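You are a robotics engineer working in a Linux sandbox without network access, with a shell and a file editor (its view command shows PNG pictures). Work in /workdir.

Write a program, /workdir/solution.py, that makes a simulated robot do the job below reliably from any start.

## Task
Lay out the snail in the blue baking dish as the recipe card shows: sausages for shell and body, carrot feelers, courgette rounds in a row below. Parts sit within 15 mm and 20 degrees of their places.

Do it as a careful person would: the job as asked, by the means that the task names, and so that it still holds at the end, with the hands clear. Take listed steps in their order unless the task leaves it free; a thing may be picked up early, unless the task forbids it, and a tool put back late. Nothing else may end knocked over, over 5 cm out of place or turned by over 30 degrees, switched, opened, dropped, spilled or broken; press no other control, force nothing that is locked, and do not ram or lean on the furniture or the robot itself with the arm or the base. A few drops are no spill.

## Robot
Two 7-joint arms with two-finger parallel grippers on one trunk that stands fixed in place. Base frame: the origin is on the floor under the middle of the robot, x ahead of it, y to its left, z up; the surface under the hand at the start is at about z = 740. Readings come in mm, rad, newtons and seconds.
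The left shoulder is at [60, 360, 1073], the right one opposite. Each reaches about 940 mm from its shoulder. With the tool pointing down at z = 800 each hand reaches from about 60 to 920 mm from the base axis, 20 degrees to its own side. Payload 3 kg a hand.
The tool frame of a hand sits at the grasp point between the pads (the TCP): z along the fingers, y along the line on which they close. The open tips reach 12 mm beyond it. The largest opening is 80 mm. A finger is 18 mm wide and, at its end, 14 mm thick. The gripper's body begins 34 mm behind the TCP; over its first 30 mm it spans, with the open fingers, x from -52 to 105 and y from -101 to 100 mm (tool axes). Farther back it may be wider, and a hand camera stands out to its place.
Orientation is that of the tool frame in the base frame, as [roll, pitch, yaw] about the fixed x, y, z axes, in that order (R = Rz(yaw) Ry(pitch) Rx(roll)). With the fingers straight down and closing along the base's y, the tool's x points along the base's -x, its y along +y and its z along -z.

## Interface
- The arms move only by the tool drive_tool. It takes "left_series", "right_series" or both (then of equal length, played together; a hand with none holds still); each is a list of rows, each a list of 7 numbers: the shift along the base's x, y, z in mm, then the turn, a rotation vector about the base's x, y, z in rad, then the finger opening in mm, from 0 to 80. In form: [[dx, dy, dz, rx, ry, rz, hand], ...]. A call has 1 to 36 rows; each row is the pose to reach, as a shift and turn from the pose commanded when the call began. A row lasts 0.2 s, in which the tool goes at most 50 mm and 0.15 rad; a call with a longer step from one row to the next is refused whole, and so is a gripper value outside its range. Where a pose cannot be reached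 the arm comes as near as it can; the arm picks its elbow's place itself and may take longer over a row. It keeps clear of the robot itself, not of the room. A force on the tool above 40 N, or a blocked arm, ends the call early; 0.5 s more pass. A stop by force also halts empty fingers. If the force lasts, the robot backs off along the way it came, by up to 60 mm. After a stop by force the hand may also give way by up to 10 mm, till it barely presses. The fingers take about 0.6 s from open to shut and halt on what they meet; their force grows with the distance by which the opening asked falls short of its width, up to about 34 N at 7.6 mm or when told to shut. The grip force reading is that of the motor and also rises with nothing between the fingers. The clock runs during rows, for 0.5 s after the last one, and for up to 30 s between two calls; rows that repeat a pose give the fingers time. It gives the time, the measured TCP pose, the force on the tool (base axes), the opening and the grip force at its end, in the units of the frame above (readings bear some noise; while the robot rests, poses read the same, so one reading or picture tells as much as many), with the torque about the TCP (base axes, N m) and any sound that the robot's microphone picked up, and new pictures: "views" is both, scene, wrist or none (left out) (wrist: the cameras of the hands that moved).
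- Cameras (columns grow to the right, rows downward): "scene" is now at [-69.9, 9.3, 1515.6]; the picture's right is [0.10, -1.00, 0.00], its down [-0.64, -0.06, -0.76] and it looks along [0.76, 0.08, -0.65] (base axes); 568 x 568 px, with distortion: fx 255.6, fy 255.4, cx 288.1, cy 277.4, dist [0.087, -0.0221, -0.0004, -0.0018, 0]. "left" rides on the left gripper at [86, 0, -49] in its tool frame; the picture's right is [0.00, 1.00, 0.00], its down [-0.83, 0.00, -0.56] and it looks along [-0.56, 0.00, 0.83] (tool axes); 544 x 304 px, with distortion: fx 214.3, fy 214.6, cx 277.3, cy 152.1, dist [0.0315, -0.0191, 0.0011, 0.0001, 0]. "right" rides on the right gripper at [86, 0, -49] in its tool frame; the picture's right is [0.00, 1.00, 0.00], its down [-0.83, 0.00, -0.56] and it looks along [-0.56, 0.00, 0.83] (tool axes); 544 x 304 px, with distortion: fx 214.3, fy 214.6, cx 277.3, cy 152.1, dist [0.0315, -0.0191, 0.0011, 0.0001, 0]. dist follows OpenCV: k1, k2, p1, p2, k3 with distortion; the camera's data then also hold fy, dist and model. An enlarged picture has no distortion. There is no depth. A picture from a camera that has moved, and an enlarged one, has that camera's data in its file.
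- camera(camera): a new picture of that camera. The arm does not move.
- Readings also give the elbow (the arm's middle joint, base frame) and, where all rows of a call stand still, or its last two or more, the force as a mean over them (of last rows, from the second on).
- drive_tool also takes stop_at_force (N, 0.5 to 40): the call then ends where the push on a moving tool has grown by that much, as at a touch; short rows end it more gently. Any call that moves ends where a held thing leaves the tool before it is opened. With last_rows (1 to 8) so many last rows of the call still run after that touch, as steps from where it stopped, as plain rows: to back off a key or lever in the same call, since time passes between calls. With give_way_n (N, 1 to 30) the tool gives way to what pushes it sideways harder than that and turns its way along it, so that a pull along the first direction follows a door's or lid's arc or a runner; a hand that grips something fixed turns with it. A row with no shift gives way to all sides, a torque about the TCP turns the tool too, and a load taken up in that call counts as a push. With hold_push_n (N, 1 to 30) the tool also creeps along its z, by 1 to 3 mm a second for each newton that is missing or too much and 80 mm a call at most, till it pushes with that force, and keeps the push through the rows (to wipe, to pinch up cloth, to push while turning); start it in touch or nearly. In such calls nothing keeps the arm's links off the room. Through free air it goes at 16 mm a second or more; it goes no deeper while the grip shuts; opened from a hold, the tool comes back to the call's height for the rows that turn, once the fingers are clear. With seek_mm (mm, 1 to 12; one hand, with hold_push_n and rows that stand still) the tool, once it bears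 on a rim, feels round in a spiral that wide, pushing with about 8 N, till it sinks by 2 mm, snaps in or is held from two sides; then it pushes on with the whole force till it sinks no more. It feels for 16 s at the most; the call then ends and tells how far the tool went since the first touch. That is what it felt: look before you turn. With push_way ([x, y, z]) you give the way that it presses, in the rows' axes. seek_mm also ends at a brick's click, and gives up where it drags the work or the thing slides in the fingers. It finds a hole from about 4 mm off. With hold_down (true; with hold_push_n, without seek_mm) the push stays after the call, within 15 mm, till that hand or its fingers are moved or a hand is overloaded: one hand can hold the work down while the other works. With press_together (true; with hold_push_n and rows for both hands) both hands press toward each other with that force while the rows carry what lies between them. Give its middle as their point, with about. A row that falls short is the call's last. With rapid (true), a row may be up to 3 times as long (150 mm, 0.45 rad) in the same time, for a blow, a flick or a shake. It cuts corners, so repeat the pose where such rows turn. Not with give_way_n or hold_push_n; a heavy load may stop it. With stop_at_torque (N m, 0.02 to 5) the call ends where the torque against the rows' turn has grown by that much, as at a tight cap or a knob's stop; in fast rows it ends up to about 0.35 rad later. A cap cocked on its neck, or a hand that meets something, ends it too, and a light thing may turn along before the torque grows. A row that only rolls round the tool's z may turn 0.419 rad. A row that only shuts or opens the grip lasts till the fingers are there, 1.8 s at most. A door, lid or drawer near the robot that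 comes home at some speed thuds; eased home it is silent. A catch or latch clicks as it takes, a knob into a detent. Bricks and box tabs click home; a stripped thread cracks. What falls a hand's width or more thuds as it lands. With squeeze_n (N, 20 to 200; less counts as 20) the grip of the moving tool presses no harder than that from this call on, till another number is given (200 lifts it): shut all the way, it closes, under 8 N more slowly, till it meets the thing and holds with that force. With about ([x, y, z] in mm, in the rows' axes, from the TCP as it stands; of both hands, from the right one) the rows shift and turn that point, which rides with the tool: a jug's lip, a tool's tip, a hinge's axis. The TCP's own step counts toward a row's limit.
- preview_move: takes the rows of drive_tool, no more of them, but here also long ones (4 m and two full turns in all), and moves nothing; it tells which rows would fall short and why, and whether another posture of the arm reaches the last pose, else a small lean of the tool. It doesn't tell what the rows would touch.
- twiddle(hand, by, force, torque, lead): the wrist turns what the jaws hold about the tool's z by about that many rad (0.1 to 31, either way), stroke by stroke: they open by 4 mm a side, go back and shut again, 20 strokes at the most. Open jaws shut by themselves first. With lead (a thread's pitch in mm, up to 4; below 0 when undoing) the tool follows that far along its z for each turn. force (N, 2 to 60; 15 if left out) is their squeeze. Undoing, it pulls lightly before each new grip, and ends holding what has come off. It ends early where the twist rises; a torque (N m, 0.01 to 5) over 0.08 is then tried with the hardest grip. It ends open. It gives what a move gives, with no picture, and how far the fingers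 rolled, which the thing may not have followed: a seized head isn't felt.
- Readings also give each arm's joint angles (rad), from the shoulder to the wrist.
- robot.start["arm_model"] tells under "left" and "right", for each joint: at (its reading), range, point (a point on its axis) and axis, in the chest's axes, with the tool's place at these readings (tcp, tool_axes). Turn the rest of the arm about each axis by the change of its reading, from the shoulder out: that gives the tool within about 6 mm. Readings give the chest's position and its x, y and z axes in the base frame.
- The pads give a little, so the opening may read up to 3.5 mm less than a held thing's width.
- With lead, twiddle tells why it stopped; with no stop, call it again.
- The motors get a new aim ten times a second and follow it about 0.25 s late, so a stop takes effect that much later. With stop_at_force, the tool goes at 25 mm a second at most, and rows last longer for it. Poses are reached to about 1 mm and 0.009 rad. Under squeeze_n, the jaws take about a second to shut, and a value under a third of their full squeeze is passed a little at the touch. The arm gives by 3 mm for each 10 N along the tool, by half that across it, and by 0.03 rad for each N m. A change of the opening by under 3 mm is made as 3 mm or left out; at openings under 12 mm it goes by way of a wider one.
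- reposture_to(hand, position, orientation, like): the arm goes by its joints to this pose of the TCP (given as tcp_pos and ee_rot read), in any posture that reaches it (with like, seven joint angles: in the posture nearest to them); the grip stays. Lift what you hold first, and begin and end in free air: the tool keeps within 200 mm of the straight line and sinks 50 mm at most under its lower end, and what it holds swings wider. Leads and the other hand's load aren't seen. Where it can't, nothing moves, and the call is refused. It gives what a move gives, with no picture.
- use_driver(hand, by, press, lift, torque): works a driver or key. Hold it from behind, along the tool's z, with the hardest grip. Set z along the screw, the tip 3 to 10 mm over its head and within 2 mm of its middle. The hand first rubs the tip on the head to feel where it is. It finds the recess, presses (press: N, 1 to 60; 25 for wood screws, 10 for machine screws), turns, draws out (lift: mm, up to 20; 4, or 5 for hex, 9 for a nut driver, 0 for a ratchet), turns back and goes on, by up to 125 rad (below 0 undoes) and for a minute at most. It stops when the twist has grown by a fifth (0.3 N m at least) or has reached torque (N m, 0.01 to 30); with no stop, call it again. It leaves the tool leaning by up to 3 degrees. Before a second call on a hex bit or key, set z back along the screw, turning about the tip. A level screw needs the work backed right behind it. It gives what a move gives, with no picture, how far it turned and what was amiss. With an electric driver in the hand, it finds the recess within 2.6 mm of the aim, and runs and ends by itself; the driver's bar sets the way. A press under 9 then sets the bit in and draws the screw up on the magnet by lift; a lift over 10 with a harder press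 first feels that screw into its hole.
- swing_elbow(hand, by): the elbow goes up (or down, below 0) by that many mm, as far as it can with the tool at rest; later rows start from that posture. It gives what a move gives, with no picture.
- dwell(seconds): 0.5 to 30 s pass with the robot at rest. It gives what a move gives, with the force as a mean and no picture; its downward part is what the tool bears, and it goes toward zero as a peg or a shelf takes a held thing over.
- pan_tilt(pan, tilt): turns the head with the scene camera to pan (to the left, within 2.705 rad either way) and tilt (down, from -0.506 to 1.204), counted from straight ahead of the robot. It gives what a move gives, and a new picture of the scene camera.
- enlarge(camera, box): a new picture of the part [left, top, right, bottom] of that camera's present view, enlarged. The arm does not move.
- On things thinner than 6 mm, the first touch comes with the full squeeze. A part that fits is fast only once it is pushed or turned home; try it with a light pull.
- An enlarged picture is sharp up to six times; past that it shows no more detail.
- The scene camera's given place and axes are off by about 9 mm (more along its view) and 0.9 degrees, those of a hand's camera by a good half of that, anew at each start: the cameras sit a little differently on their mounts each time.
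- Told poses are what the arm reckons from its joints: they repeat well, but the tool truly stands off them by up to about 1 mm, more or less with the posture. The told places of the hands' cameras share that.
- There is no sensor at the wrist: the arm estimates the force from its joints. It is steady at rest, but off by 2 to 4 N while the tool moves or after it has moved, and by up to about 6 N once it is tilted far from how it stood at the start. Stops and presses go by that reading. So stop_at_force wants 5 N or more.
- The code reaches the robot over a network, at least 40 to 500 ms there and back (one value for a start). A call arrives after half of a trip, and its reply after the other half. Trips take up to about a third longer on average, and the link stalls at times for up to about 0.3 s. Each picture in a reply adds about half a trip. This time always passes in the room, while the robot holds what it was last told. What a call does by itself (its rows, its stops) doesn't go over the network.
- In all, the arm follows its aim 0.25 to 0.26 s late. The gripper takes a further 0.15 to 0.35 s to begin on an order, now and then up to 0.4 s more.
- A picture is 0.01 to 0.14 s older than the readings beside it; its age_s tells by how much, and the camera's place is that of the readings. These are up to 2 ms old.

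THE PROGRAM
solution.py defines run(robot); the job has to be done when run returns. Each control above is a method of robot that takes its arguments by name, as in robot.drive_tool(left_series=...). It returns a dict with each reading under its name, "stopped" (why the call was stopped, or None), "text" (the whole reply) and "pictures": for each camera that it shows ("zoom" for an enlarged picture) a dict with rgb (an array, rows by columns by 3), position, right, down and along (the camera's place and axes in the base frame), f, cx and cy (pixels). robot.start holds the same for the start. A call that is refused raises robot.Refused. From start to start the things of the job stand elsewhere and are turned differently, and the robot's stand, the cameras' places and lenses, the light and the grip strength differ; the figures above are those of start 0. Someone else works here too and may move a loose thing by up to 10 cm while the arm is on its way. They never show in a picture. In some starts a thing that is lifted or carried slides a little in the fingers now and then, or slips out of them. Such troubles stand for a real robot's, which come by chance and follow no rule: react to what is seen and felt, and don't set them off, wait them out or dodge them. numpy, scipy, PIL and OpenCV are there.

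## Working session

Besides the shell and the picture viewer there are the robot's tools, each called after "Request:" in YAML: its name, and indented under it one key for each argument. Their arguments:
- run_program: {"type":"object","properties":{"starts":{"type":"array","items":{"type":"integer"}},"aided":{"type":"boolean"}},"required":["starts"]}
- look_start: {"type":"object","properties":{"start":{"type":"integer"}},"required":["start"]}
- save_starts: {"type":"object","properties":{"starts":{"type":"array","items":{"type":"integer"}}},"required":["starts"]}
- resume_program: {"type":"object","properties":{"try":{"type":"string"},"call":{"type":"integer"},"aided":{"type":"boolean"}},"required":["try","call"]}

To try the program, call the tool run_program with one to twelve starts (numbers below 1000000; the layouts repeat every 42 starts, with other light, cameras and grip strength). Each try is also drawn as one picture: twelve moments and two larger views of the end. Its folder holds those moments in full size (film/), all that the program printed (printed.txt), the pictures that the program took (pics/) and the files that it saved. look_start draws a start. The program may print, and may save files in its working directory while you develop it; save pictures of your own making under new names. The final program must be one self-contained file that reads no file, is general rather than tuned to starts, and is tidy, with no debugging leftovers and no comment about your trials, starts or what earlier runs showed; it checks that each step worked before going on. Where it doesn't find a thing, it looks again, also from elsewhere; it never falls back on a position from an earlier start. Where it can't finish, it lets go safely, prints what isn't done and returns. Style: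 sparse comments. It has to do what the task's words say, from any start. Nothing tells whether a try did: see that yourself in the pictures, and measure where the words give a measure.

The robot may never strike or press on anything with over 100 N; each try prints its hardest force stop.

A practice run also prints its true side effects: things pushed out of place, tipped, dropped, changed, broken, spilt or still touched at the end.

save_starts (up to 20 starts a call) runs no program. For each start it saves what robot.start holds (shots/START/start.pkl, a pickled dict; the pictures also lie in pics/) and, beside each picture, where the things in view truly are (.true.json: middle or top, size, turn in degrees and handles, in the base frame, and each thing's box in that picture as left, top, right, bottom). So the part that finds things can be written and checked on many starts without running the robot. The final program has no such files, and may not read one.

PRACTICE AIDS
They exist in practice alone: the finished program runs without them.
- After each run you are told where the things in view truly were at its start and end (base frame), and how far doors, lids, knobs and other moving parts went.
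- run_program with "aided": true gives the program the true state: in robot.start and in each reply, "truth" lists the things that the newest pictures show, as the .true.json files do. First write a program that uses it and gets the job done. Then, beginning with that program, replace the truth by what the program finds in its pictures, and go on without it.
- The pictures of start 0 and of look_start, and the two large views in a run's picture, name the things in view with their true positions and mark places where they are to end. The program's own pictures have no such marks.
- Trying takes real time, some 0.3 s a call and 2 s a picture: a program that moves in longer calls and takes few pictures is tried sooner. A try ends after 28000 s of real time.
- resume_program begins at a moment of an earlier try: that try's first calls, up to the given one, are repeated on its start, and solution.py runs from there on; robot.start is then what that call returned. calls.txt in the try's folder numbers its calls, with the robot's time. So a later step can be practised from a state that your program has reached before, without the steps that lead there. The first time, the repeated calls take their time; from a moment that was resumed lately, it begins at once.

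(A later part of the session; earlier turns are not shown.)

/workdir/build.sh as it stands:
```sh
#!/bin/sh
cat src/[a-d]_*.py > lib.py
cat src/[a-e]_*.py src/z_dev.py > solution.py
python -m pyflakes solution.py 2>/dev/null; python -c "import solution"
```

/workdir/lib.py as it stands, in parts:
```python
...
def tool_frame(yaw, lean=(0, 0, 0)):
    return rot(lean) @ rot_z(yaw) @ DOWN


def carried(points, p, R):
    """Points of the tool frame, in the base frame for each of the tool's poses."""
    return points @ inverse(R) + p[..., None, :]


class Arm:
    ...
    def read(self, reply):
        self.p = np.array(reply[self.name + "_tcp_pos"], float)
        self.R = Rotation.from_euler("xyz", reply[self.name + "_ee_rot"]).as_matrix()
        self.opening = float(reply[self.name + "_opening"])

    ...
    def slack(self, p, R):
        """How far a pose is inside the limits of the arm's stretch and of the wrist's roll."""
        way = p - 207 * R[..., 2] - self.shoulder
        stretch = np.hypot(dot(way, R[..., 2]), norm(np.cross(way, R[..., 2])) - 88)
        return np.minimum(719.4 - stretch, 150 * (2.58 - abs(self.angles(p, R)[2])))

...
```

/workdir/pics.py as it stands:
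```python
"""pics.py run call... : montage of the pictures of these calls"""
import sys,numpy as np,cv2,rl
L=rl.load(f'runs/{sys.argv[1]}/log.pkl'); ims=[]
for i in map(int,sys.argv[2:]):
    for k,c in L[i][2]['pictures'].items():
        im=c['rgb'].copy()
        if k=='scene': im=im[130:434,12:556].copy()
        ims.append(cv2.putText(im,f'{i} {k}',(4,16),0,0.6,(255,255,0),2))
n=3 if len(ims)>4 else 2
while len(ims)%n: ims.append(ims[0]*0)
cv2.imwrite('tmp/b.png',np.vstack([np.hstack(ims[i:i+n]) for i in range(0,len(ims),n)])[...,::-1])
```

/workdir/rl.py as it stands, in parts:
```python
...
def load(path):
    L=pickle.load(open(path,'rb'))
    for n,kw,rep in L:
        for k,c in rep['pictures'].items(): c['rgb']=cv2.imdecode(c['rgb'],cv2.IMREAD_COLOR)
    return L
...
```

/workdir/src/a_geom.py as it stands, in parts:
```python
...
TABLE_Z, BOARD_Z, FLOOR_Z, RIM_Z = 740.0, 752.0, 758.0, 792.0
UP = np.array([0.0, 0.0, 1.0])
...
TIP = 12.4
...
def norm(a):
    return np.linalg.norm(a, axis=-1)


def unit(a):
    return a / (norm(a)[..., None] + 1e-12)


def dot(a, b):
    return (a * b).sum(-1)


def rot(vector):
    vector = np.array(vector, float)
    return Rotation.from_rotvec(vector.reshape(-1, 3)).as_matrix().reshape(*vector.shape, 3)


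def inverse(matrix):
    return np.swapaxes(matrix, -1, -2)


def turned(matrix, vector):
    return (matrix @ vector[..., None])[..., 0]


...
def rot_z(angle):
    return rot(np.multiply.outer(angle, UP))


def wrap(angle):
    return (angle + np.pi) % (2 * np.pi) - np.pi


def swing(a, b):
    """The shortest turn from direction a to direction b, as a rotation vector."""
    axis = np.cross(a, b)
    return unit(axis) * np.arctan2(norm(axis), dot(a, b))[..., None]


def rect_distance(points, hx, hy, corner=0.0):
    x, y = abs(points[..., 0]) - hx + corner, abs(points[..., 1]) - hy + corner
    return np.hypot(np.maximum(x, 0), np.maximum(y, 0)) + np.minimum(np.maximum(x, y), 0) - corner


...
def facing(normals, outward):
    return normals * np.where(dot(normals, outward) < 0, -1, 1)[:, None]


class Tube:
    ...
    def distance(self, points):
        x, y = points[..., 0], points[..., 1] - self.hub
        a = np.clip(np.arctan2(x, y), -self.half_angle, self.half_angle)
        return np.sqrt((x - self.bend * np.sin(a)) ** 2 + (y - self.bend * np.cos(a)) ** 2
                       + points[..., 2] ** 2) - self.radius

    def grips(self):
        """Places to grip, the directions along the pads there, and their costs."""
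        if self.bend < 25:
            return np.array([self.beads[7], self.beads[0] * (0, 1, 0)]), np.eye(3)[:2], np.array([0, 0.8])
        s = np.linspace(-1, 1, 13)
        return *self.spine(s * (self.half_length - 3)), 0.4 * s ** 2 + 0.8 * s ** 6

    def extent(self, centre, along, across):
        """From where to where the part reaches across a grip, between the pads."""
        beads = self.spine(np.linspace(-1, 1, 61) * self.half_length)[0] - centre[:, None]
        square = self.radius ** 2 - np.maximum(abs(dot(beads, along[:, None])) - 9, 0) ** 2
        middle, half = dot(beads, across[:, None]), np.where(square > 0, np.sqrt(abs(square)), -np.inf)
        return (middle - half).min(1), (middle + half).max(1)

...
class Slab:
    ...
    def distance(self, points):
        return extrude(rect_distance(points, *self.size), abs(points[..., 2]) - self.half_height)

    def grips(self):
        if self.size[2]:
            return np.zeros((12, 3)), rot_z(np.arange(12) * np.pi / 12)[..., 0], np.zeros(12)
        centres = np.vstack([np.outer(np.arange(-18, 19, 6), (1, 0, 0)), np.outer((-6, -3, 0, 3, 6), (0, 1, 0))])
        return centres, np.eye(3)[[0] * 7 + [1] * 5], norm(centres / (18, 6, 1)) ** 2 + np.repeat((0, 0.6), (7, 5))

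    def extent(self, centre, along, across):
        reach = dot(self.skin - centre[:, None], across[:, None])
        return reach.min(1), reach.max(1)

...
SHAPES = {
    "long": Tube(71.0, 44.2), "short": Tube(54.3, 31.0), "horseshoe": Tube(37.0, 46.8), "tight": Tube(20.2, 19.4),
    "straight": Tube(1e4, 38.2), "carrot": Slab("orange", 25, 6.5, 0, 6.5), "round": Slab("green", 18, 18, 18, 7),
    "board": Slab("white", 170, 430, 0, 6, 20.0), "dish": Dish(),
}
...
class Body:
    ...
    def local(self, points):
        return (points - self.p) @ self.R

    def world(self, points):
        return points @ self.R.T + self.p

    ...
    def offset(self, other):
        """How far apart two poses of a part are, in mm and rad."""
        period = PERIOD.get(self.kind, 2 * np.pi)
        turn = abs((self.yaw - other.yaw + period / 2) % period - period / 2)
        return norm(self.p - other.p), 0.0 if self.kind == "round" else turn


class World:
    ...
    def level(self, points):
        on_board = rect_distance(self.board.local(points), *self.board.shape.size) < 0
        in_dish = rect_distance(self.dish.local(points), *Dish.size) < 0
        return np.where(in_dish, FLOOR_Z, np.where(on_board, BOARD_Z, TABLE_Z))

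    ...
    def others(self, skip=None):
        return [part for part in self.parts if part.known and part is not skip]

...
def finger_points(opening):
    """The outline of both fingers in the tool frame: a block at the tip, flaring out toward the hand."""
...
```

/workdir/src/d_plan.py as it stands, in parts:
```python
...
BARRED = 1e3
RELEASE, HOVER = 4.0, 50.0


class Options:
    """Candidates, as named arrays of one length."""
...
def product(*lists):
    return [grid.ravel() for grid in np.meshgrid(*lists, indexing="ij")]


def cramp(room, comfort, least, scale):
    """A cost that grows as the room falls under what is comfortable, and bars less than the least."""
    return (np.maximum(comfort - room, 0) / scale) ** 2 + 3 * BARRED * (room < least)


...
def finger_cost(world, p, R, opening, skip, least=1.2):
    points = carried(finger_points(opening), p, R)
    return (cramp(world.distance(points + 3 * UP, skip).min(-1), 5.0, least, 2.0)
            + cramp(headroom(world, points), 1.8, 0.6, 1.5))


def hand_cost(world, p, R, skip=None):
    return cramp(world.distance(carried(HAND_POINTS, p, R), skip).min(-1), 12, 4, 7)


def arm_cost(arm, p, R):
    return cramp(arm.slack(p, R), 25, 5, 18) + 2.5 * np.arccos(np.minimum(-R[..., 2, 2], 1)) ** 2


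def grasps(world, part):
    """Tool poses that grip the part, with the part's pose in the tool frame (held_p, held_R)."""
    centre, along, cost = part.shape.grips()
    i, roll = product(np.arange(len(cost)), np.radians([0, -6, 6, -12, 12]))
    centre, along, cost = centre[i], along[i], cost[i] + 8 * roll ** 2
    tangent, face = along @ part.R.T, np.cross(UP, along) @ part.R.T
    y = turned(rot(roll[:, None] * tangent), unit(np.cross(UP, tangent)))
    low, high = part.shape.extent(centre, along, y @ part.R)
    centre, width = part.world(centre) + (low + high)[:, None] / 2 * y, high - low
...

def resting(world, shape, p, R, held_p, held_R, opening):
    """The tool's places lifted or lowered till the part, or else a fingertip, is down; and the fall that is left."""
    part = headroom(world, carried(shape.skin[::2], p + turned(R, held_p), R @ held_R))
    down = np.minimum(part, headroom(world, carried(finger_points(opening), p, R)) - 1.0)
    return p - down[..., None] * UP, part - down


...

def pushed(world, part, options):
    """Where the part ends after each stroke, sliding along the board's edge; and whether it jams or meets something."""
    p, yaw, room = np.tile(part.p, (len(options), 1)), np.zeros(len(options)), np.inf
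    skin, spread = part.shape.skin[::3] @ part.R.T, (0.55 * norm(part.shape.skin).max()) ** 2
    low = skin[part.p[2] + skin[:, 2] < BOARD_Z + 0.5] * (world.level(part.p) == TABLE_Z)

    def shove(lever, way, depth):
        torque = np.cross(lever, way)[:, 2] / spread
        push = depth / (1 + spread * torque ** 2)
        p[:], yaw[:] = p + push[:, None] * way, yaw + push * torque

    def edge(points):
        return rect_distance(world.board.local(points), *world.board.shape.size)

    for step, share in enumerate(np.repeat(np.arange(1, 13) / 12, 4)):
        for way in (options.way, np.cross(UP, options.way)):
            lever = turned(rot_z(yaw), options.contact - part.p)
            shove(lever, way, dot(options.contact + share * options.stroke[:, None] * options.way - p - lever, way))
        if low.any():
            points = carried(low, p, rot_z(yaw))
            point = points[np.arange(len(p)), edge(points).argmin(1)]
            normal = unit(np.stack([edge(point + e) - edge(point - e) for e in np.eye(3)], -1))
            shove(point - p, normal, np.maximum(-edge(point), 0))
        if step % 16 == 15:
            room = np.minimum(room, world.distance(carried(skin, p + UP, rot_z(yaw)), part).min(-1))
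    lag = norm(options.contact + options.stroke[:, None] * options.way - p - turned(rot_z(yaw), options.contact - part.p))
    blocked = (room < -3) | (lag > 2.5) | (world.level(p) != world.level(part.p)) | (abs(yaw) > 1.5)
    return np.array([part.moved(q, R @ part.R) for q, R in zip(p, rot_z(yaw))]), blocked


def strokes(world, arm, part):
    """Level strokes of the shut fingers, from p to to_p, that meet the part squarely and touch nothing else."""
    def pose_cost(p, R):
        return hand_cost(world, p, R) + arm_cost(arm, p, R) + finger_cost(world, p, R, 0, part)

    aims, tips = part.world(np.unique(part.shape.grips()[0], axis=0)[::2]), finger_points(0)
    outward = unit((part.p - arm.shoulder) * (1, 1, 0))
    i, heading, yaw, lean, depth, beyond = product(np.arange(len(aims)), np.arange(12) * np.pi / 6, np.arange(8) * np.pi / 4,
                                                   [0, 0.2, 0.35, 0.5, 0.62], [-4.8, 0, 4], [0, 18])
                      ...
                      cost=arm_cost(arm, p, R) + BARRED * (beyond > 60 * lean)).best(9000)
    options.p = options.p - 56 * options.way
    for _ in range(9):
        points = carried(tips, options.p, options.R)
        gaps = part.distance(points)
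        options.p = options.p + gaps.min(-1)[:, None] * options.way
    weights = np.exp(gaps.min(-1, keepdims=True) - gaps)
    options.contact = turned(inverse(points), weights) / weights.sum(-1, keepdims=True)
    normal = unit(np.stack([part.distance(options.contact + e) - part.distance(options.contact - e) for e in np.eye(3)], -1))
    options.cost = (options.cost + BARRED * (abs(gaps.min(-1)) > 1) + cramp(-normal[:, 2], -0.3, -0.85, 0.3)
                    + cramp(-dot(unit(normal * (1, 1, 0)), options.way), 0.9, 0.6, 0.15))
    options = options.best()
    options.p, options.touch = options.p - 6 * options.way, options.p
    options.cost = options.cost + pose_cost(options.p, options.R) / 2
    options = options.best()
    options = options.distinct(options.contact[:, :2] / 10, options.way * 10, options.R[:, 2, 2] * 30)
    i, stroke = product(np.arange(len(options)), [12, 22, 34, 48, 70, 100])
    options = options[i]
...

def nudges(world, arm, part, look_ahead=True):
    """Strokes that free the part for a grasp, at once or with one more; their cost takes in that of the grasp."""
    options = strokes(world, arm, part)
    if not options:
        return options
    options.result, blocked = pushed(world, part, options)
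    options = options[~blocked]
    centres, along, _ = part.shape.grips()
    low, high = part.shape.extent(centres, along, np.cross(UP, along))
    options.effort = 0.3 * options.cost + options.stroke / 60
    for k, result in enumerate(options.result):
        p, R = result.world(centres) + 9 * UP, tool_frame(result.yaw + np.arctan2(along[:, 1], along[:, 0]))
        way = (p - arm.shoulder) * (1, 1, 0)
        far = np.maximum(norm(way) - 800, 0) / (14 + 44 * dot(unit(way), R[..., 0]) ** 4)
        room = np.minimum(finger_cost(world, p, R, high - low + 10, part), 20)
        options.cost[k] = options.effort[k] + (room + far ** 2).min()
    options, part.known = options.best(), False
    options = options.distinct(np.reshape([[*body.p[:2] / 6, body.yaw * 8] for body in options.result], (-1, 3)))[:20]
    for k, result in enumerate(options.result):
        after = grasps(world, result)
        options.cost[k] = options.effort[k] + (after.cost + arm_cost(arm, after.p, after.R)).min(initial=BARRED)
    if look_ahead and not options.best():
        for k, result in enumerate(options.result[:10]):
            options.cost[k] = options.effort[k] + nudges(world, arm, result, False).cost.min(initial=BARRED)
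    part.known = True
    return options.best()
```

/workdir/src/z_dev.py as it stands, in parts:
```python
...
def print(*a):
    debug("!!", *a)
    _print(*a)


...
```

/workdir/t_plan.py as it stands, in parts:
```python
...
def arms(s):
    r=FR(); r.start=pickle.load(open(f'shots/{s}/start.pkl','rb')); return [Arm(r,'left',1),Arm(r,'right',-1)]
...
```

```bash
cd /workdir; cp -r src tmp/src_016; python - <<'E'
p='src/d_plan.py'; s=open(p).read()
old=s[s.index("def grasps(world, part):"):s.index("def resting(")]
new='''def grasps(world, part, skews=(0.0,)):
    """Tool poses that grip the part, with its pose in the tool frame (held_p, held_R) once the pads have squared it."""
    centre, along, cost = part.shape.grips()
    i, roll, skew = product(np.arange(len(cost)), np.radians([0, -6, 6, -12, 12]), skews)
    centre, along, cost = centre[i], along[i], cost[i] + 8 * roll ** 2 + 3 * abs(skew) + 6 * skew ** 2
    squared, pivot = rot_z(skew) @ part.R, part.world(centre)
    tangent, face = turned(squared, along), turned(squared, np.cross(UP, along))
    y = turned(rot(roll[:, None] * tangent), unit(np.cross(UP, tangent)))
    low, high = part.shape.extent(centre, along, turned(inverse(squared), y))
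    place, width = pivot - turned(squared, centre), high - low
    centre, spread = pivot + (low + high)[:, None] / 2 * y, width / np.cos(skew) + 18 * np.tan(abs(skew))
    tube = isinstance(part.shape, Tube)
    settling = swing(facing(face, y), y) * (not tube)
    jammed = (width > 26) | (world.distance(carried(part.shape.skin[::3], place + 2 * UP, squared), part).min(-1) < -2)
    cost = cost + 8 * norm(settling) ** 2 + BARRED * (norm(settling) > np.where(width < 25, 0.8, 0.3))
    cost = cost + BARRED * (jammed & (skew != 0))

    i, pitch = product(np.flatnonzero(cost < BARRED), np.radians(np.arange(-42, 43, 7)))
    z = turned(rot(pitch[:, None] * y[i]), unit(y[i] * y[i, 2:] - UP))
    R = np.stack([np.cross(y[i], z), y[i], z], -1)
    depth, gap = product([6.5, 4.5, 3, 1.5, 0, -1.5], [7, 4.5, 2.5])
    p = centre[i, None] + (depth - TIP)[:, None] * z[:, None]
    opening, slant = spread[i, None] + 2 * gap, abs(dot(z, tangent[i]))[:, None]
    bite = depth * np.sqrt(1 - slant ** 2) + 5 * slant if tube else depth + 2.5 + 0 * slant
    cost = (cost[i, None] + cramp(bite, 6.5, 1, 3.2) + cramp(gap, 7, 0, 4)
            + finger_cost(world, p, R[:, None], opening, part))
    pick = np.arange(len(i)), cost.argmin(1)
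    found = Options(p=p[pick], R=R, opening=opening[pick], cost=cost[pick], width=width[i], along=along[i], skew=skew[i],
                    held_p=place[i] - p[pick], held_R=(rot(settling) @ squared)[i]).best()
    found = found[np.tile(np.arange(len(found)), 2)]
    found.R[:len(found) // 2] *= (-1, -1, 1)
    found.cost = found.cost + hand_cost(world, found.p, found.R)
    found.held_p, found.held_R = turned(inverse(found.R), found.held_p), inverse(found.R) @ found.held_R
    return found.best()


'''
s=s.replace(old,new)
s=s.replace("RELEASE, HOVER = 4.0, 50.0\n","RELEASE, HOVER = 4.0, 50.0\nSKEWS = np.radians([0, -15, 15, -30, 30])\n")
open(p,'w').write(s)
E
./build.sh; cat > t_c.py <<'E'
from t_plan import *
def best(w,part,A,sk):
    G=grasps(w,part,sk); r=[]
    for arm in A:
        g=G[:]; g.cost=g.cost+arm_cost(arm,g.p,g.R); g=g.best()
        if len(g): r.append(g[0])
    if not r: return 'none',999
    g=min(r,key=lambda g:g.cost); return f'{g.cost:.1f} skew {np.degrees(g.skew):.0f} lean {np.degrees(np.arccos(-g.R[2,2])):.0f}',g.cost
if __name__=='__main__':
  for s in range(20):
    w=pickle.load(open(f'tmp/w{s}.pkl','rb')); A=arms(s)
    for p in w.parts: p.shape=SHAPES[p.kind]
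    for p in w.others():
        a,c=best(w,p,A,(0.,))
        if c>6:
            t0=time.time(); b,c=best(w,p,A,SKEWS); t=time.time()-t0
            ps=w.parts; w.parts=[p]; d,c=best(w,p,A,SKEWS); w.parts=ps
            print(s,p.kind,p.p,f'yaw {np.degrees(p.yaw):.0f} tilt {np.degrees(p.tilt):.0f}',w.board.local(p.p)[:2],'|',a,'|',b,'| alone',d,f'{t:.1f}s')
  w=pickle.load(open(f'tmp/w7.pkl','rb')); A=arms(7)
  for p in w.parts: p.shape=SHAPES[p.kind]
  p=min(w.parts,key=lambda p:norm(p.p[:2]-(905,492)))
  for q,y in (((908,494,749),-88),((924,524,749),-92),((932,527,749),-100)):
      p.p,p.R=np.array(q,float),rot_z(np.radians(y)); print(q,best(w,p,A,(0.,)),best(w,p,A,SKEWS))
E
python t_c.py
```

```text
4 carrot [ 911.5 -230.7  746.5] yaw 77 tilt 0 [ 190.3 -398.3] | none | none | alone 3.5 skew 0 lean 28 1.3s
7 long [905.6 492.1 749. ] yaw -88 tilt 0 [185.6 325.3] | none | none | alone none 0.6s
7 carrot [849.9 -72.4 758.5] yaw 90 tilt 0 [ 129.7 -239.1] | 6.9 skew 0 lean 18 | 6.9 skew 0 lean 18 | alone 4.9 skew -30 lean 21 1.7s
12 long [857.7 269.2 749. ] yaw 89 tilt 0 [186.6 301.2] | none | none | alone none 1.5s
13 short [487.  328.6 749. ] yaw 90 tilt 0 [-183.8  161.4] | none | 7.5 skew -15 lean 18 | alone 7.5 skew -15 lean 18 0.8s
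13 straight [ 862.1 -166.6  749. ] yaw 98 tilt 0 [ 191.6 -333.6] | none | none | alone none 1.6s
(908, 494, 749) ('none', 999) ('none', 999)
(924, 524, 749) ('none', 999) ('none', 999)
(932, 527, 749) ('none', 999) ('none', 999)
```

```bash
cd /workdir; cat > t_d.py <<'E'
from t_c import *
w=pickle.load(open(f'tmp/w7.pkl','rb')); A=arms(7)
for p in w.parts: p.shape=SHAPES[p.kind]
p=min(w.parts,key=lambda p:norm(p.p[:2]-(905,492))); print(w.board.p,w.board.yaw,[ (q.kind,q.p) for q in w.parts if norm(q.p-p.p)<160])
for q,y in (((924,524,749),-92),((932,527,749),-100)):
    p.p,p.R=np.array(q,float),rot_z(np.radians(y))
    for sk in ((0.,),np.radians([-30,30]),np.radians([-45,45])):
        G=grasps(w,p,sk); sl=A[0].slack(G.p,G.R); o=np.argsort(-sl)[:3]
        for k in o: print(q,f'{G.cost[k]:.1f} slack {sl[k]:.0f} skew {np.degrees(G.skew[k]):.0f}',G.p[k],'z',G.R[k][:,2]*100,'y',G.R[k][:,1]*100)
E
python t_d.py
```

```text
[720.1 166.7 746. ] 0.0003047715136321803 [('horseshoe', array([774.9, 442.1, 761. ])), ('long', array([905.6, 492.1, 749. ]))]
(924, 524, 749) 4.8 slack -25 skew 0 [923.4 501.6 760.7] z [ 26.8  16.5 -94.9] y [ 92.7 -31.2  20.8]
(924, 524, 749) 4.8 slack -25 skew 0 [923.4 501.6 760.7] z [ 26.8  16.5 -94.9] y [-92.7  31.2 -20.8]
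(924, 524, 749) 4.8 slack -30 skew 0 [925.4 507.9 760.7] z [ 25.1  19.  -94.9] y [-95.3  22.1 -20.8]
(924, 524, 749) 7.2 slack -29 skew 30 [919.7 558.1 759.1] z [ 35.1 -12.1 -92.8] y [56.  82.2 10.5]
(924, 524, 749) 6.6 slack -30 skew -30 [927.4 521.2 759.1] z [ 27.3  25.2 -92.8] y [ 84.3 -52.7  10.5]
(924, 524, 749) 6.8 slack -34 skew 30 [922.5 552.2 759.1] z [ 33.8 -15.5 -92.8] y [63.7 76.4 10.5]
(924, 524, 749) 11.9 slack 24 skew -45 [909.6 485.4 760.3] z [ 58.    1.3 -81.5] y [ 16.8 -98.   10.5]
(924, 524, 749) 10.5 slack -5 skew -45 [923.9 514.2 761.2] z [ 42.9  21.2 -87.8] y [ 60.5 -78.9  10.5]
(924, 524, 749) 10.9 slack -7 skew 45 [912.9 565.8 760.4] z [ 53.7 -22.  -81.5] y [-23.6 -96.6  10.5]
(932, 527, 749) 4.1 slack -33 skew 0 [931.2 510.8 760.7] z [ 27.5  15.3 -94.9] y [ 91.3 -35.2  20.8]
(932, 527, 749) 4.1 slack -33 skew 0 [931.2 510.8 760.7] z [ 27.5  15.3 -94.9] y [-91.3  35.2 -20.8]
(932, 527, 749) 4.1 slack -38 skew 0 [933.5 517.  760.7] z [ 25.9  17.9 -94.9] y [ 94.2 -26.2  20.8]
(932, 527, 749) 6.2 slack -27 skew -30 [934.9 528.7 759.9] z [ 34.2  33.5 -87.8] y [ 82.  -56.3  10.5]
(932, 527, 749) 5.5 slack -37 skew -30 [935.6 529.9 760.5] z [ 28.3  24.  -92.8] y [ 82.  -56.3  10.5]
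(932, 527, 749) 4.3 slack -40 skew -30 [936.7 529.2 757.3] z [ 26.6  38.7 -88.3] y [ 82.5 -56.6   0. ]
(932, 527, 749) 11.8 slack 21 skew -45 [912.4 488.4 760.4] z [ 57.1  10.3 -81.5] y [  3.  -99.4 -10.5]
(932, 527, 749) 11.9 slack 19 skew -45 [912.3 490.8 760.3] z [ 57.6  -6.8 -81.5] y [  3.  -99.4  10.5]
(932, 527, 749) 8.0 slack 17 skew -45 [915.  489.7 756.7] z [ 57.3   1.8 -81.9] y [   3.1 -100.     0. ]
```

```bash
cd /workdir; python - <<'E'
p='src/d_plan.py'; s=open(p).read()
old=s[s.index("def pushed(world, part, options):"):s.index("def strokes(")]
new='''def slope(distance, points):
    return unit(np.stack([distance(points + e) - distance(points - e) for e in 0.5 * np.eye(3)], -1))


def pushed(world, part, options, grip):
    """Where the part ends after each stroke, if it sticks to the fingers or slides on them; and whether it jams."""
    p, yaw, room = np.tile(part.p, (len(options), 1)), np.zeros(len(options)), np.inf
    skin, spread = part.shape.skin[::3] @ part.R.T, (0.55 * norm(part.shape.skin).max()) ** 2
    low = skin[part.p[2] + skin[:, 2] < BOARD_Z + 0.5] * (world.level(part.p) == TABLE_Z)
    tips, each = carried(finger_points(0), options.touch, options.R), np.arange(len(options))
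    contact, across = options.contact - part.p, np.cross(UP, options.way)

    def shove(lever, way, depth):
        torque = np.cross(lever, way)[:, 2] / spread
        push = depth / (1 + spread * torque ** 2)
        p[:], yaw[:] = p + push[:, None] * way, yaw + push * torque

    def edge(points):
        return rect_distance(world.board.local(points), *world.board.shape.size)

    for step, share in enumerate(np.arange(1, 49) / 48):
        moved = share * options.stroke[:, None] * options.way
        for way in (options.way, across) * grip:
            lever = turned(rot_z(yaw), contact)
            shove(lever, way, dot(options.contact + moved - p - lever, way))
        points = (tips + (moved - p)[:, None]) @ rot_z(yaw)
        gaps = part.distance(points + part.p)
        point = points[each, gaps.argmin(1)]
        normal = unit(slope(part.distance, point + part.p) * (1, 1, 0))
        shove(turned(rot_z(yaw), point), -turned(rot_z(yaw), normal), np.maximum(-gaps.min(1), 0))
        if low.any():
            points = carried(low, p, rot_z(yaw))
            point = points[each, edge(points).argmin(1)]
            shove(point - p, slope(edge, point), np.maximum(-edge(point), 0))
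        if step % 16 == 15:
            room = np.minimum(room, world.distance(carried(skin, p + UP, rot_z(yaw)), part).min(-1))
    blocked = (room < -3) | (gaps.min(1) < -4) | (world.level(p) != world.level(part.p)) | (abs(yaw) > 1.5)
    return np.array([part.moved(q, R @ part.R) for q, R in zip(p, rot_z(yaw))]), blocked


'''
s=s.replace(old,new)
s=s.replace('''    normal = unit(np.stack([part.distance(options.contact + e) - part.distance(options.contact - e) for e in np.eye(3)], -1))
''','''    normal = slope(part.distance, options.contact)
''')
open(p,'w').write(s)
E
./build.sh; cat > t_d.py <<'E'
from t_c import *
w=pickle.load(open(f'tmp/w7.pkl','rb')); A=arms(7)
for p in w.parts: p.shape=SHAPES[p.kind]
p=min(w.parts,key=lambda p:norm(p.p[:2]-(905,492)))
w.parts=[p]
# the two real nudges
for q,y,a,b,e,res in (((908,494,749),-88,[895.6, 507.4, 767.1],[915.5, 541.9, 767.5],[-3.03, -0.613, -0.037],'924,524'),((924,524,749),-92,[895.4, 561.9, 762.0],[913.5, 562.3, 763.4],[-3.006, -0.606, -0.04],'932,527,-100')):
    p.p,p.R=np.array(q,float),rot_z(np.radians(y)); R=Rotation.from_euler('xyz',e).as_matrix(); a=np.array(a); b=np.array(b); way=unit((b-a)*(1,1,0))
    for _ in range(9):
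        pts=carried(finger_points(0),a,R); g=p.distance(pts); a=a+g.min()*way
    o=Options(touch=a[None],R=R[None],way=way[None],contact=pts[g.argmin()][None],stroke=np.array([norm(b-a)]),cost=np.zeros(1))
    for grip in (True,False):
        r,bl=pushed(w,p,o,grip); print(grip,o.contact,o.stroke,r[0].p,np.degrees(r[0].yaw),bl,'real',res)
p.p,p.R=np.array((908,494,749),float),rot_z(np.radians(-88))
t0=time.time(); O=strokes(w,A[0],p); print(len(O),time.time()-t0)
r1,b1=pushed(w,p,O,True); r2,b2=pushed(w,p,O,False); print(time.time()-t0)
for k in range(len(O)):
    if abs(wrap(r1[k].yaw-p.yaw))>0.35 or O.stroke[k]>60: print(O.contact[k]-p.p,O.way[k][:2],O.stroke[k],f'{O.cost[k]:.1f}','|',(r1[k].p-p.p)[:2],f'{np.degrees(wrap(r1[k].yaw-p.yaw)):.0f}',int(b1[k]),'|',(r2[k].p-p.p)[:2],f'{np.degrees(wrap(r2[k].yaw-p.yaw)):.0f}',int(b2[k]))
E
python t_d.py; python pics.py 016_start7 125 129 132 134 138 141
```

```text
True [[900.8 524.1 756.6]] [38.1] [921.3 525.9 749. ] -99.53399028693869 [False] real 924,524
False [[900.8 524.1 756.6]] [38.1] [918.3 497.2 749. ] -111.44697180562501 [False] real 924,524
True [[914.8 563.1 757. ]] [13.2] [928.5 523.2 749. ] -104.57460551399015 [False] real 932,527,-100
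False [[914.8 563.1 757. ]] [13.2] [927.9 525.9 749. ] -103.4640296719669 [False] real 932,527,-100
133 0.6897420883178711
0.8143489360809326
[-9.4 50.   3. ] [ 0. -1.] 70 1.8 | [ 15.8 -64.4] 19 1 | [ 16.1 -59.8] 28 1
[-2.1 45.5  5.8] [-0.5 -0.9] 48 3.2 | [ 24.8 -21. ] 43 0 | [  4.6 -24.2] 8 0
[-2.1 45.5  5.8] [-0.5 -0.9] 70 3.2 | [ 28.6 -21.8] 56 0 | [ 2.1 -7. ] -2 0
[ 4.2 35.7  5.9] [-0.9 -0.5] 70 3.5 | [-52.  -38.3] 59 1 | [ 0.7 -4.8] -6 0
[ 4.2 35.7  5.9] [-0.9 -0.5] 100 3.5 | [ 30.1 -24.9] 93 1 | [ 1.1 -1.9] -5 0
[ 4.2 35.7  5.9] [-0.9 -0.5] 48 3.5 | [-33.9 -30.6] -43 1 | [  0.5 -10.8] -4 0
[ 4.2 35.7  5.9] [-0.9 -0.5] 22 3.7 | [-16.4 -12.8] -21 1 | [  0.2 -23.2] 5 0
[ 8.3 27.1  6. ] [-1. -0.] 70 3.7 | [20.1 21.1] 135 1 | [-0.9 -5.3] -8 0
[ 8.3 27.1  6. ] [-1. -0.] 100 3.7 | [25.  18.4] 125 1 | [-0.1 -2.8] -7 0
[ 9.7 23.5  6. ] [-0.9 -0.5] 70 3.7 | [-45.4 -31.2] 52 1 | [-0.8 -4.4] -8 0
[ 9.7 23.5  6. ] [-0.9 -0.5] 100 3.7 | [ 23.  -33.2] 133 1 | [-0.6 -2.6] -9 0
[13.1 11.3  6. ] [-0.9 -0.5] 70 3.7 | [ 13.  -42.2] -4 1 | [-3.3 -0.7] -3 0
[12.4 14.5  6. ] [-1. -0.] 70 3.7 | [ 1.7 10. ] 167 1 | [-0.9 -2.9] -8 0
[12.4 14.5  6. ] [-1. -0.] 100 3.7 | [-37.7  20.3] -141 1 | [-1.6 -2.9] -7 0
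[ 8.3 27.1  6. ] [-1. -0.] 48 3.7 | [-26.8  -1.3] -33 1 | [ -1.8 -10.9] -7 0
[ 9.7 23.5  6. ] [-0.9 -0.5] 48 3.7 | [-23.5 -29.4] -29 1 | [ 0.  -5.9] -9 0
[13.1 11.3  6. ] [-0.9 -0.5] 48 3.8 | [-26. -16.] 30 1 | [-3.2 -2.7] -5 1
[12.4 14.5  6. ] [-1. -0.] 48 3.8 | [-30.1  -2.6] -36 1 | [-0.3 -3.7] -9 0
[ 8.3 27.1  6. ] [-1. -0.] 34 3.8 | [-28.8   1.7] 27 1 | [ -3.6 -22.3] -0 0
[ 9.7 23.5  6. ] [-0.9 -0.5] 34 3.8 | [-23.  -18.9] -27 1 | [ 0.3 -9.3] -10 1
[12.4 14.5  6. ] [-1. -0.] 34 3.9 | [-23.   -0.9] -28 1 | [ 0.  -6.1] -9 1
[-2.8 46.8  4.6] [ 0. -1.] 70 4.1 | [  5.5 -69.3] 7 1 | [-10.4 -37.5] -11 1
[13.6  7.9  6. ] [-0.9 -0.5] 70 4.2 | [  2.4 -44.2] -22 1 | [-3.5  1.2] -1 0
[13.6  7.9  6. ] [-0.9 -0.5] 48 4.2 | [-15.  -30.2] -24 1 | [-2.9  1.6] -0 1
[-3.4 45.5  6.9] [-0.5 -0.9] 100 4.3 | [ 16.8 -59.9] 19 1 | [ 0.8 -4.8] 1 0
[-3.4 45.5  6.9] [-0.5 -0.9] 70 4.4 | [ 26.9 -24. ] 49 0 | [ 1.  -4.9] 1 0
[-3.4 45.5  6.9] [-0.5 -0.9] 48 4.5 | [ 23.8 -21.1] 40 0 | [ 1.2 -5.7] 1 0
[-2.8 46.8  4.6] [ 0. -1.] 100 4.6 | [ 10.3 -98. ] 13 1 | [-11.2 -26.2] 5 1
[13.  11.4  6. ] [-0.9  0.5] 100 4.8 | [-45.1  77. ] -100 1 | [-1.1 -2.7] -8 0
[13.  11.4  6. ] [-0.9  0.5] 70 4.8 | [20.4 31.8] 138 1 | [-0.7 -4.2] -9 0
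[ 9.2 24.9  6. ] [-0.5 -0.9] 70 5.0 | [-20.  -63.4] -22 1 | [-1.2 -6.1] -8 1
[ -3.4 -25.4   7.9] [1. 0.] 22 5.2 | [12.9 -0.3] 21 0 | [12.7 -1. ] 18 0
[12.9 12.4  6. ] [-0.5 -0.9] 48 6.4 | [-18.  -39.8] -20 1 | [-0.3 11.4] 4 1
[ 12.3 -15.1   7.1] [-0.5  0.9] 100 7.6 | [-34.9  83.5] 48 1 | [-3.3  4.2] -0 1
[ 12.3 -15.1   7.1] [-0.5  0.9] 70 7.6 | [-25.5  59.8] 22 1 | [-2.6  4.6] 0 1
[-12.8  39.4   7.6] [ 0.9 -0.5] 34 8.7 | [ 11.6 -18.6] -25 0 | [13.2 -0.8] -24 0
```

View /workdir/tmp/b.png

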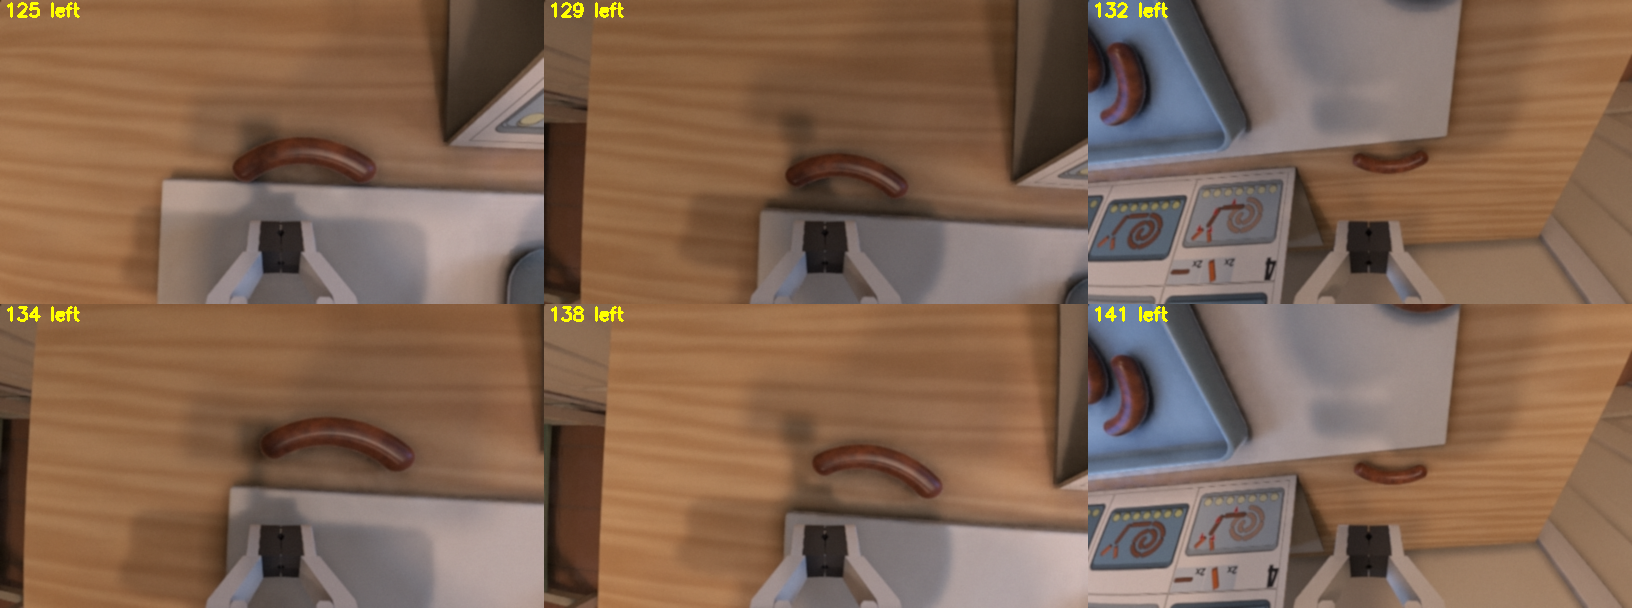

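```bash
cd /workdir; python - <<'E'
p='src/d_plan.py'; s=open(p).read()
s=s.replace('''def pushed(world, part, options, grip):
    """Where the part ends after each stroke, if it sticks to the fingers or slides on them; and whether it jams."""''','''def pushed(world, part, options):
    """Where the part ends after each stroke, sliding along the board's edge; and whether it jams or meets something."""''')
s=s.replace("for way in (options.way, across) * grip:","for way in (options.way, across):")
s=s.replace('''    blocked = (room < -3) | (gaps.min(1) < -4) |''','''    lag = norm(options.contact + moved - p - turned(rot_z(yaw), contact))
    blocked = (room < -3) | (lag > 2.5) |''')
s=s[:s.index("def nudges(")]+'''def awkwardness(world, arm, part):
    """A quick measure of how cramped and how far out the part's best grip is."""
    centres, along, _ = part.shape.grips()
    low, high = part.shape.extent(centres, along, np.cross(UP, along))
    p, R = part.world(centres) + 9 * UP, tool_frame(part.yaw + np.arctan2(along[:, 1], along[:, 0]))
    way = (p - arm.shoulder) * (1, 1, 0)
    far = np.maximum(norm(way) - 800, 0) / (14 + 44 * dot(unit(way), R[..., 0]) ** 4)
    return (np.minimum(finger_cost(world, p, R, high - low + 10, part), 20) + far ** 2).min()


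def nudge_plan(world, arm, part):
    """The cheapest run of up to three strokes that frees the part: its cost with the grasp, and its first stroke."""
    world = copy.copy(world)
    world.parts = world.others(part)
    beam, best = [(0.0, None, part)], (BARRED, None)
    for _ in range(3):
        nodes = []
        for effort, first, body in beam:
            options = strokes(world, arm, body)
            if options:
                options.result, blocked = pushed(world, body, options)
                nodes += [(effort + 0.5 + 0.3 * stroke.cost + stroke.stroke / 60, first or stroke, stroke.result)
                          for stroke in options[~blocked]]
        beam = []
        for effort, first, body in sorted(nodes, key=lambda node: node[0] + awkwardness(world, arm, node[2])):
            if len(beam) < 12 and all(np.dot(body.offset(node[2]), (1, 50)) > 10 for node in beam):
                beam.append((effort, first, body))
                after = grasps(world, body, SKEWS[::2])
                cost = effort + (after.cost + arm_cost(arm, after.p, after.R)).min(initial=BARRED)
                best = min(best, (cost, first), key=lambda pair: pair[0])
        if best[0] < min([node[0] for node in beam], default=BARRED) + 4:
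            break
    return best
'''
s=s.replace("SKEWS = np.radians([0, -15, 15, -30, 30])","SKEWS = np.radians([-28, -14, 0, 14, 28])")
open(p,'w').write(s)
E
./build.sh; cat > t_nudge.py <<'E'
from t_c import *
cases=[(7,(905,492),None),(7,(905,492),((924,524,749),-96)),(7,(905,492),((932,527,749),-100)),(12,(857,269),None),(13,(487,328),None),(13,(862,-166),None),(18,(533,319),None),(7,(850,-72),None),(7,(897,-92),None),(17,(903,-311),None)]
for s,pos,st in [cases[int(a)] for a in sys.argv[1:]]:
    w=pickle.load(open(f'tmp/w{s}.pkl','rb')); A=arms(s)
    for p in w.parts: p.shape=SHAPES[p.kind]
    part=min(w.parts,key=lambda p:norm(p.p[:2]-pos)); arm=min(A,key=lambda a:norm(a.shoulder-part.p))
    if st: part.p,part.R=np.array(st[0],float),rot_z(np.radians(st[1]))
    if s==7 and part.kind=='long': w.parts=[part]
    for it in range(4):
        txt,c=best(w,part,A,SKEWS); t0=time.time()
        if it and c<6: print('    grasp',txt); break
        cost,n=nudge_plan(w,arm,part)
        if n is None: print(s,'no plan',txt,f'{time.time()-t0:.0f}s'); break
        print(s,part.kind,part.p,f'{np.degrees(part.yaw):.0f} now {txt}',f'{time.time()-t0:.0f}s',f'-> {cost:.1f}',n.contact-part.p,n.way[:2],n.stroke,'lean',f'{np.degrees(np.arccos(-n.R[2,2])):.0f}','->',(n.result.p-part.p)[:2],f'{np.degrees(wrap(n.result.yaw-part.yaw)):.0f}')
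        if cost>c-1: break
        part.p,part.R=n.result.p,n.result.R
E
export OMP_NUM_THREADS=1; python t_nudge.py 0 1 2 > tmp/o1 2>&1 & python t_nudge.py 3 4 5 6 7 8 9 > tmp/o2 2>&1; wait; cat tmp/o1 tmp/o2
```

```text
7 long [905.6 492.1 749. ] -88 now none 21s -> 7.3 [-12.4  38.9   7.6] [1. 0.] 22 lean 36 -> [ 9.2 -1.9] -18
7 long [914.8 490.2 749. ] -107 now none 9s -> 4.9 [-17.9 -44.7   6.4] [-0.  1.] 70 lean 20 -> [23.6 49.4] -38
    grasp 2.0 skew 0 lean 28
7 long [924. 524. 749.] -96 now none 24s -> 6.4 [-12.1 -49.7   1.7] [-0.  1.] 70 lean 29 -> [18.9 60.6] -25
    grasp 4.0 skew 0 lean 35
7 long [932. 527. 749.] -100 now none 17s -> 8.2 [-16.3 -31.3   5.8] [ 0.5 -0.9] 34 lean 36 -> [  3.2 -25.4] 24
7 long [935.2 501.6 749. ] -76 now none 19s -> 6.0 [-17.7  47.3   2.9] [ 0. -1.] 70 lean 36 -> [ 23.7 -52.7] 35
    grasp 3.4 skew 0 lean 35
12 long [857.7 269.2 749. ] 89 now none 30s -> 5.3 [ 9.6 30.9  5.6] [-0.5  0.9] 22 lean 29 -> [ 2.5 17.8] 20
    grasp 3.7 skew 0 lean 9
13 short [487.  328.6 749. ] 90 now 7.5 skew -14 lean 18 15s -> 2.0 [5.9 1.5 5.2] [-1.  0.] 22 lean 11 -> [-22.   -0.2] 2
    grasp 1.0 skew 0 lean 6
13 straight [ 862.1 -166.6  749. ] 98 now none 12s -> 4.0 [-8.9 41.7  7.6] [ 0.5 -0.9] 100 lean 29 -> [ 12.8 -76. ] -55
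    grasp 0.4 skew 0 lean 21
18 short [533.3 319.4 749. ] -101 now 4.9 skew 0 lean 18 14s -> 1.5 [13.3  7.7  4.9] [-0.9  0.5] 22 lean 0 -> [-14.3   5.9] 26
    grasp 0.4 skew 0 lean 0
7 carrot [849.9 -72.4 758.5] 90 now 6.9 skew 0 lean 18 12s -> 2.5 [  6.5 -16.4   6.3] [-0.9 -0.5] 22 lean 29 -> [ -7.9 -10.3] -37
    grasp 1.0 skew 0 lean 14
7 carrot [897.1 -92.5 755.5] 163 now 5.0 skew 0 lean 24 9s -> 3.6 [-18.1  12.3  14.5] [ 0. -1.] 34 lean 29 -> [  4.  -14.3] 51
    grasp 2.0 skew 0 lean 35
17 carrot [ 903.  -311.3  752.4] 63 now 5.3 skew 0 lean 22 10s -> 3.0 [-16.1 -13.1   8.4] [ 0.9 -0.5] 12 lean 20 -> [ 3.6 -0.6] 24
    grasp 2.0 skew 0 lean 28
```

```bash
cd /workdir; cat > t_e.py <<'E'
import pickle,numpy as np,glob
np.set_printoptions(suppress=True,precision=2,linewidth=200)
J={'left':[],'right':[]};A={'left':[],'right':[]}
for f in glob.glob('runs/01[456]*/log.pkl'):
    if 'start5' in f: continue
    for n,kw,r in pickle.load(open(f,'rb')):
        for h,s in (('left',1),('right',-1)):
            if h+'_series' in kw:
                A[h].append(r[h+'_joint angles'])
                if np.linalg.norm(np.array(r[h+'_tcp_pos'])-(480,560*s,1020))<5: J[h].append(r[h+'_joint angles'])
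for h in J: print(h,len(J[h]),'\n',np.min(J[h],0),'\n',np.max(J[h],0),'\n all',np.min(A[h],0),np.max(A[h],0))
E
python t_e.py
```

```text
left 52 
 [-2.51 -0.95 -0.44  2.34 -0.69  0.9  -1.14] 
 [0.01 0.65 2.1  2.42 0.94 1.32 0.07] 
 all [-2.86 -1.63 -0.44  0.65 -2.73 -0.29 -3.65] [0.74 1.62 2.73 2.81 1.64 1.46 1.59]
right 45 
 [-2.51 -0.62 -0.93  2.37 -0.64  0.9  -0.94] 
 [0.51 0.59 2.1  2.42 0.67 1.1  0.04] 
 all [-2.51 -1.36 -0.93  0.67 -1.63 -0.14 -3.25] [1.08 1.5  2.39 2.69 1.15 1.43 1.41]
```

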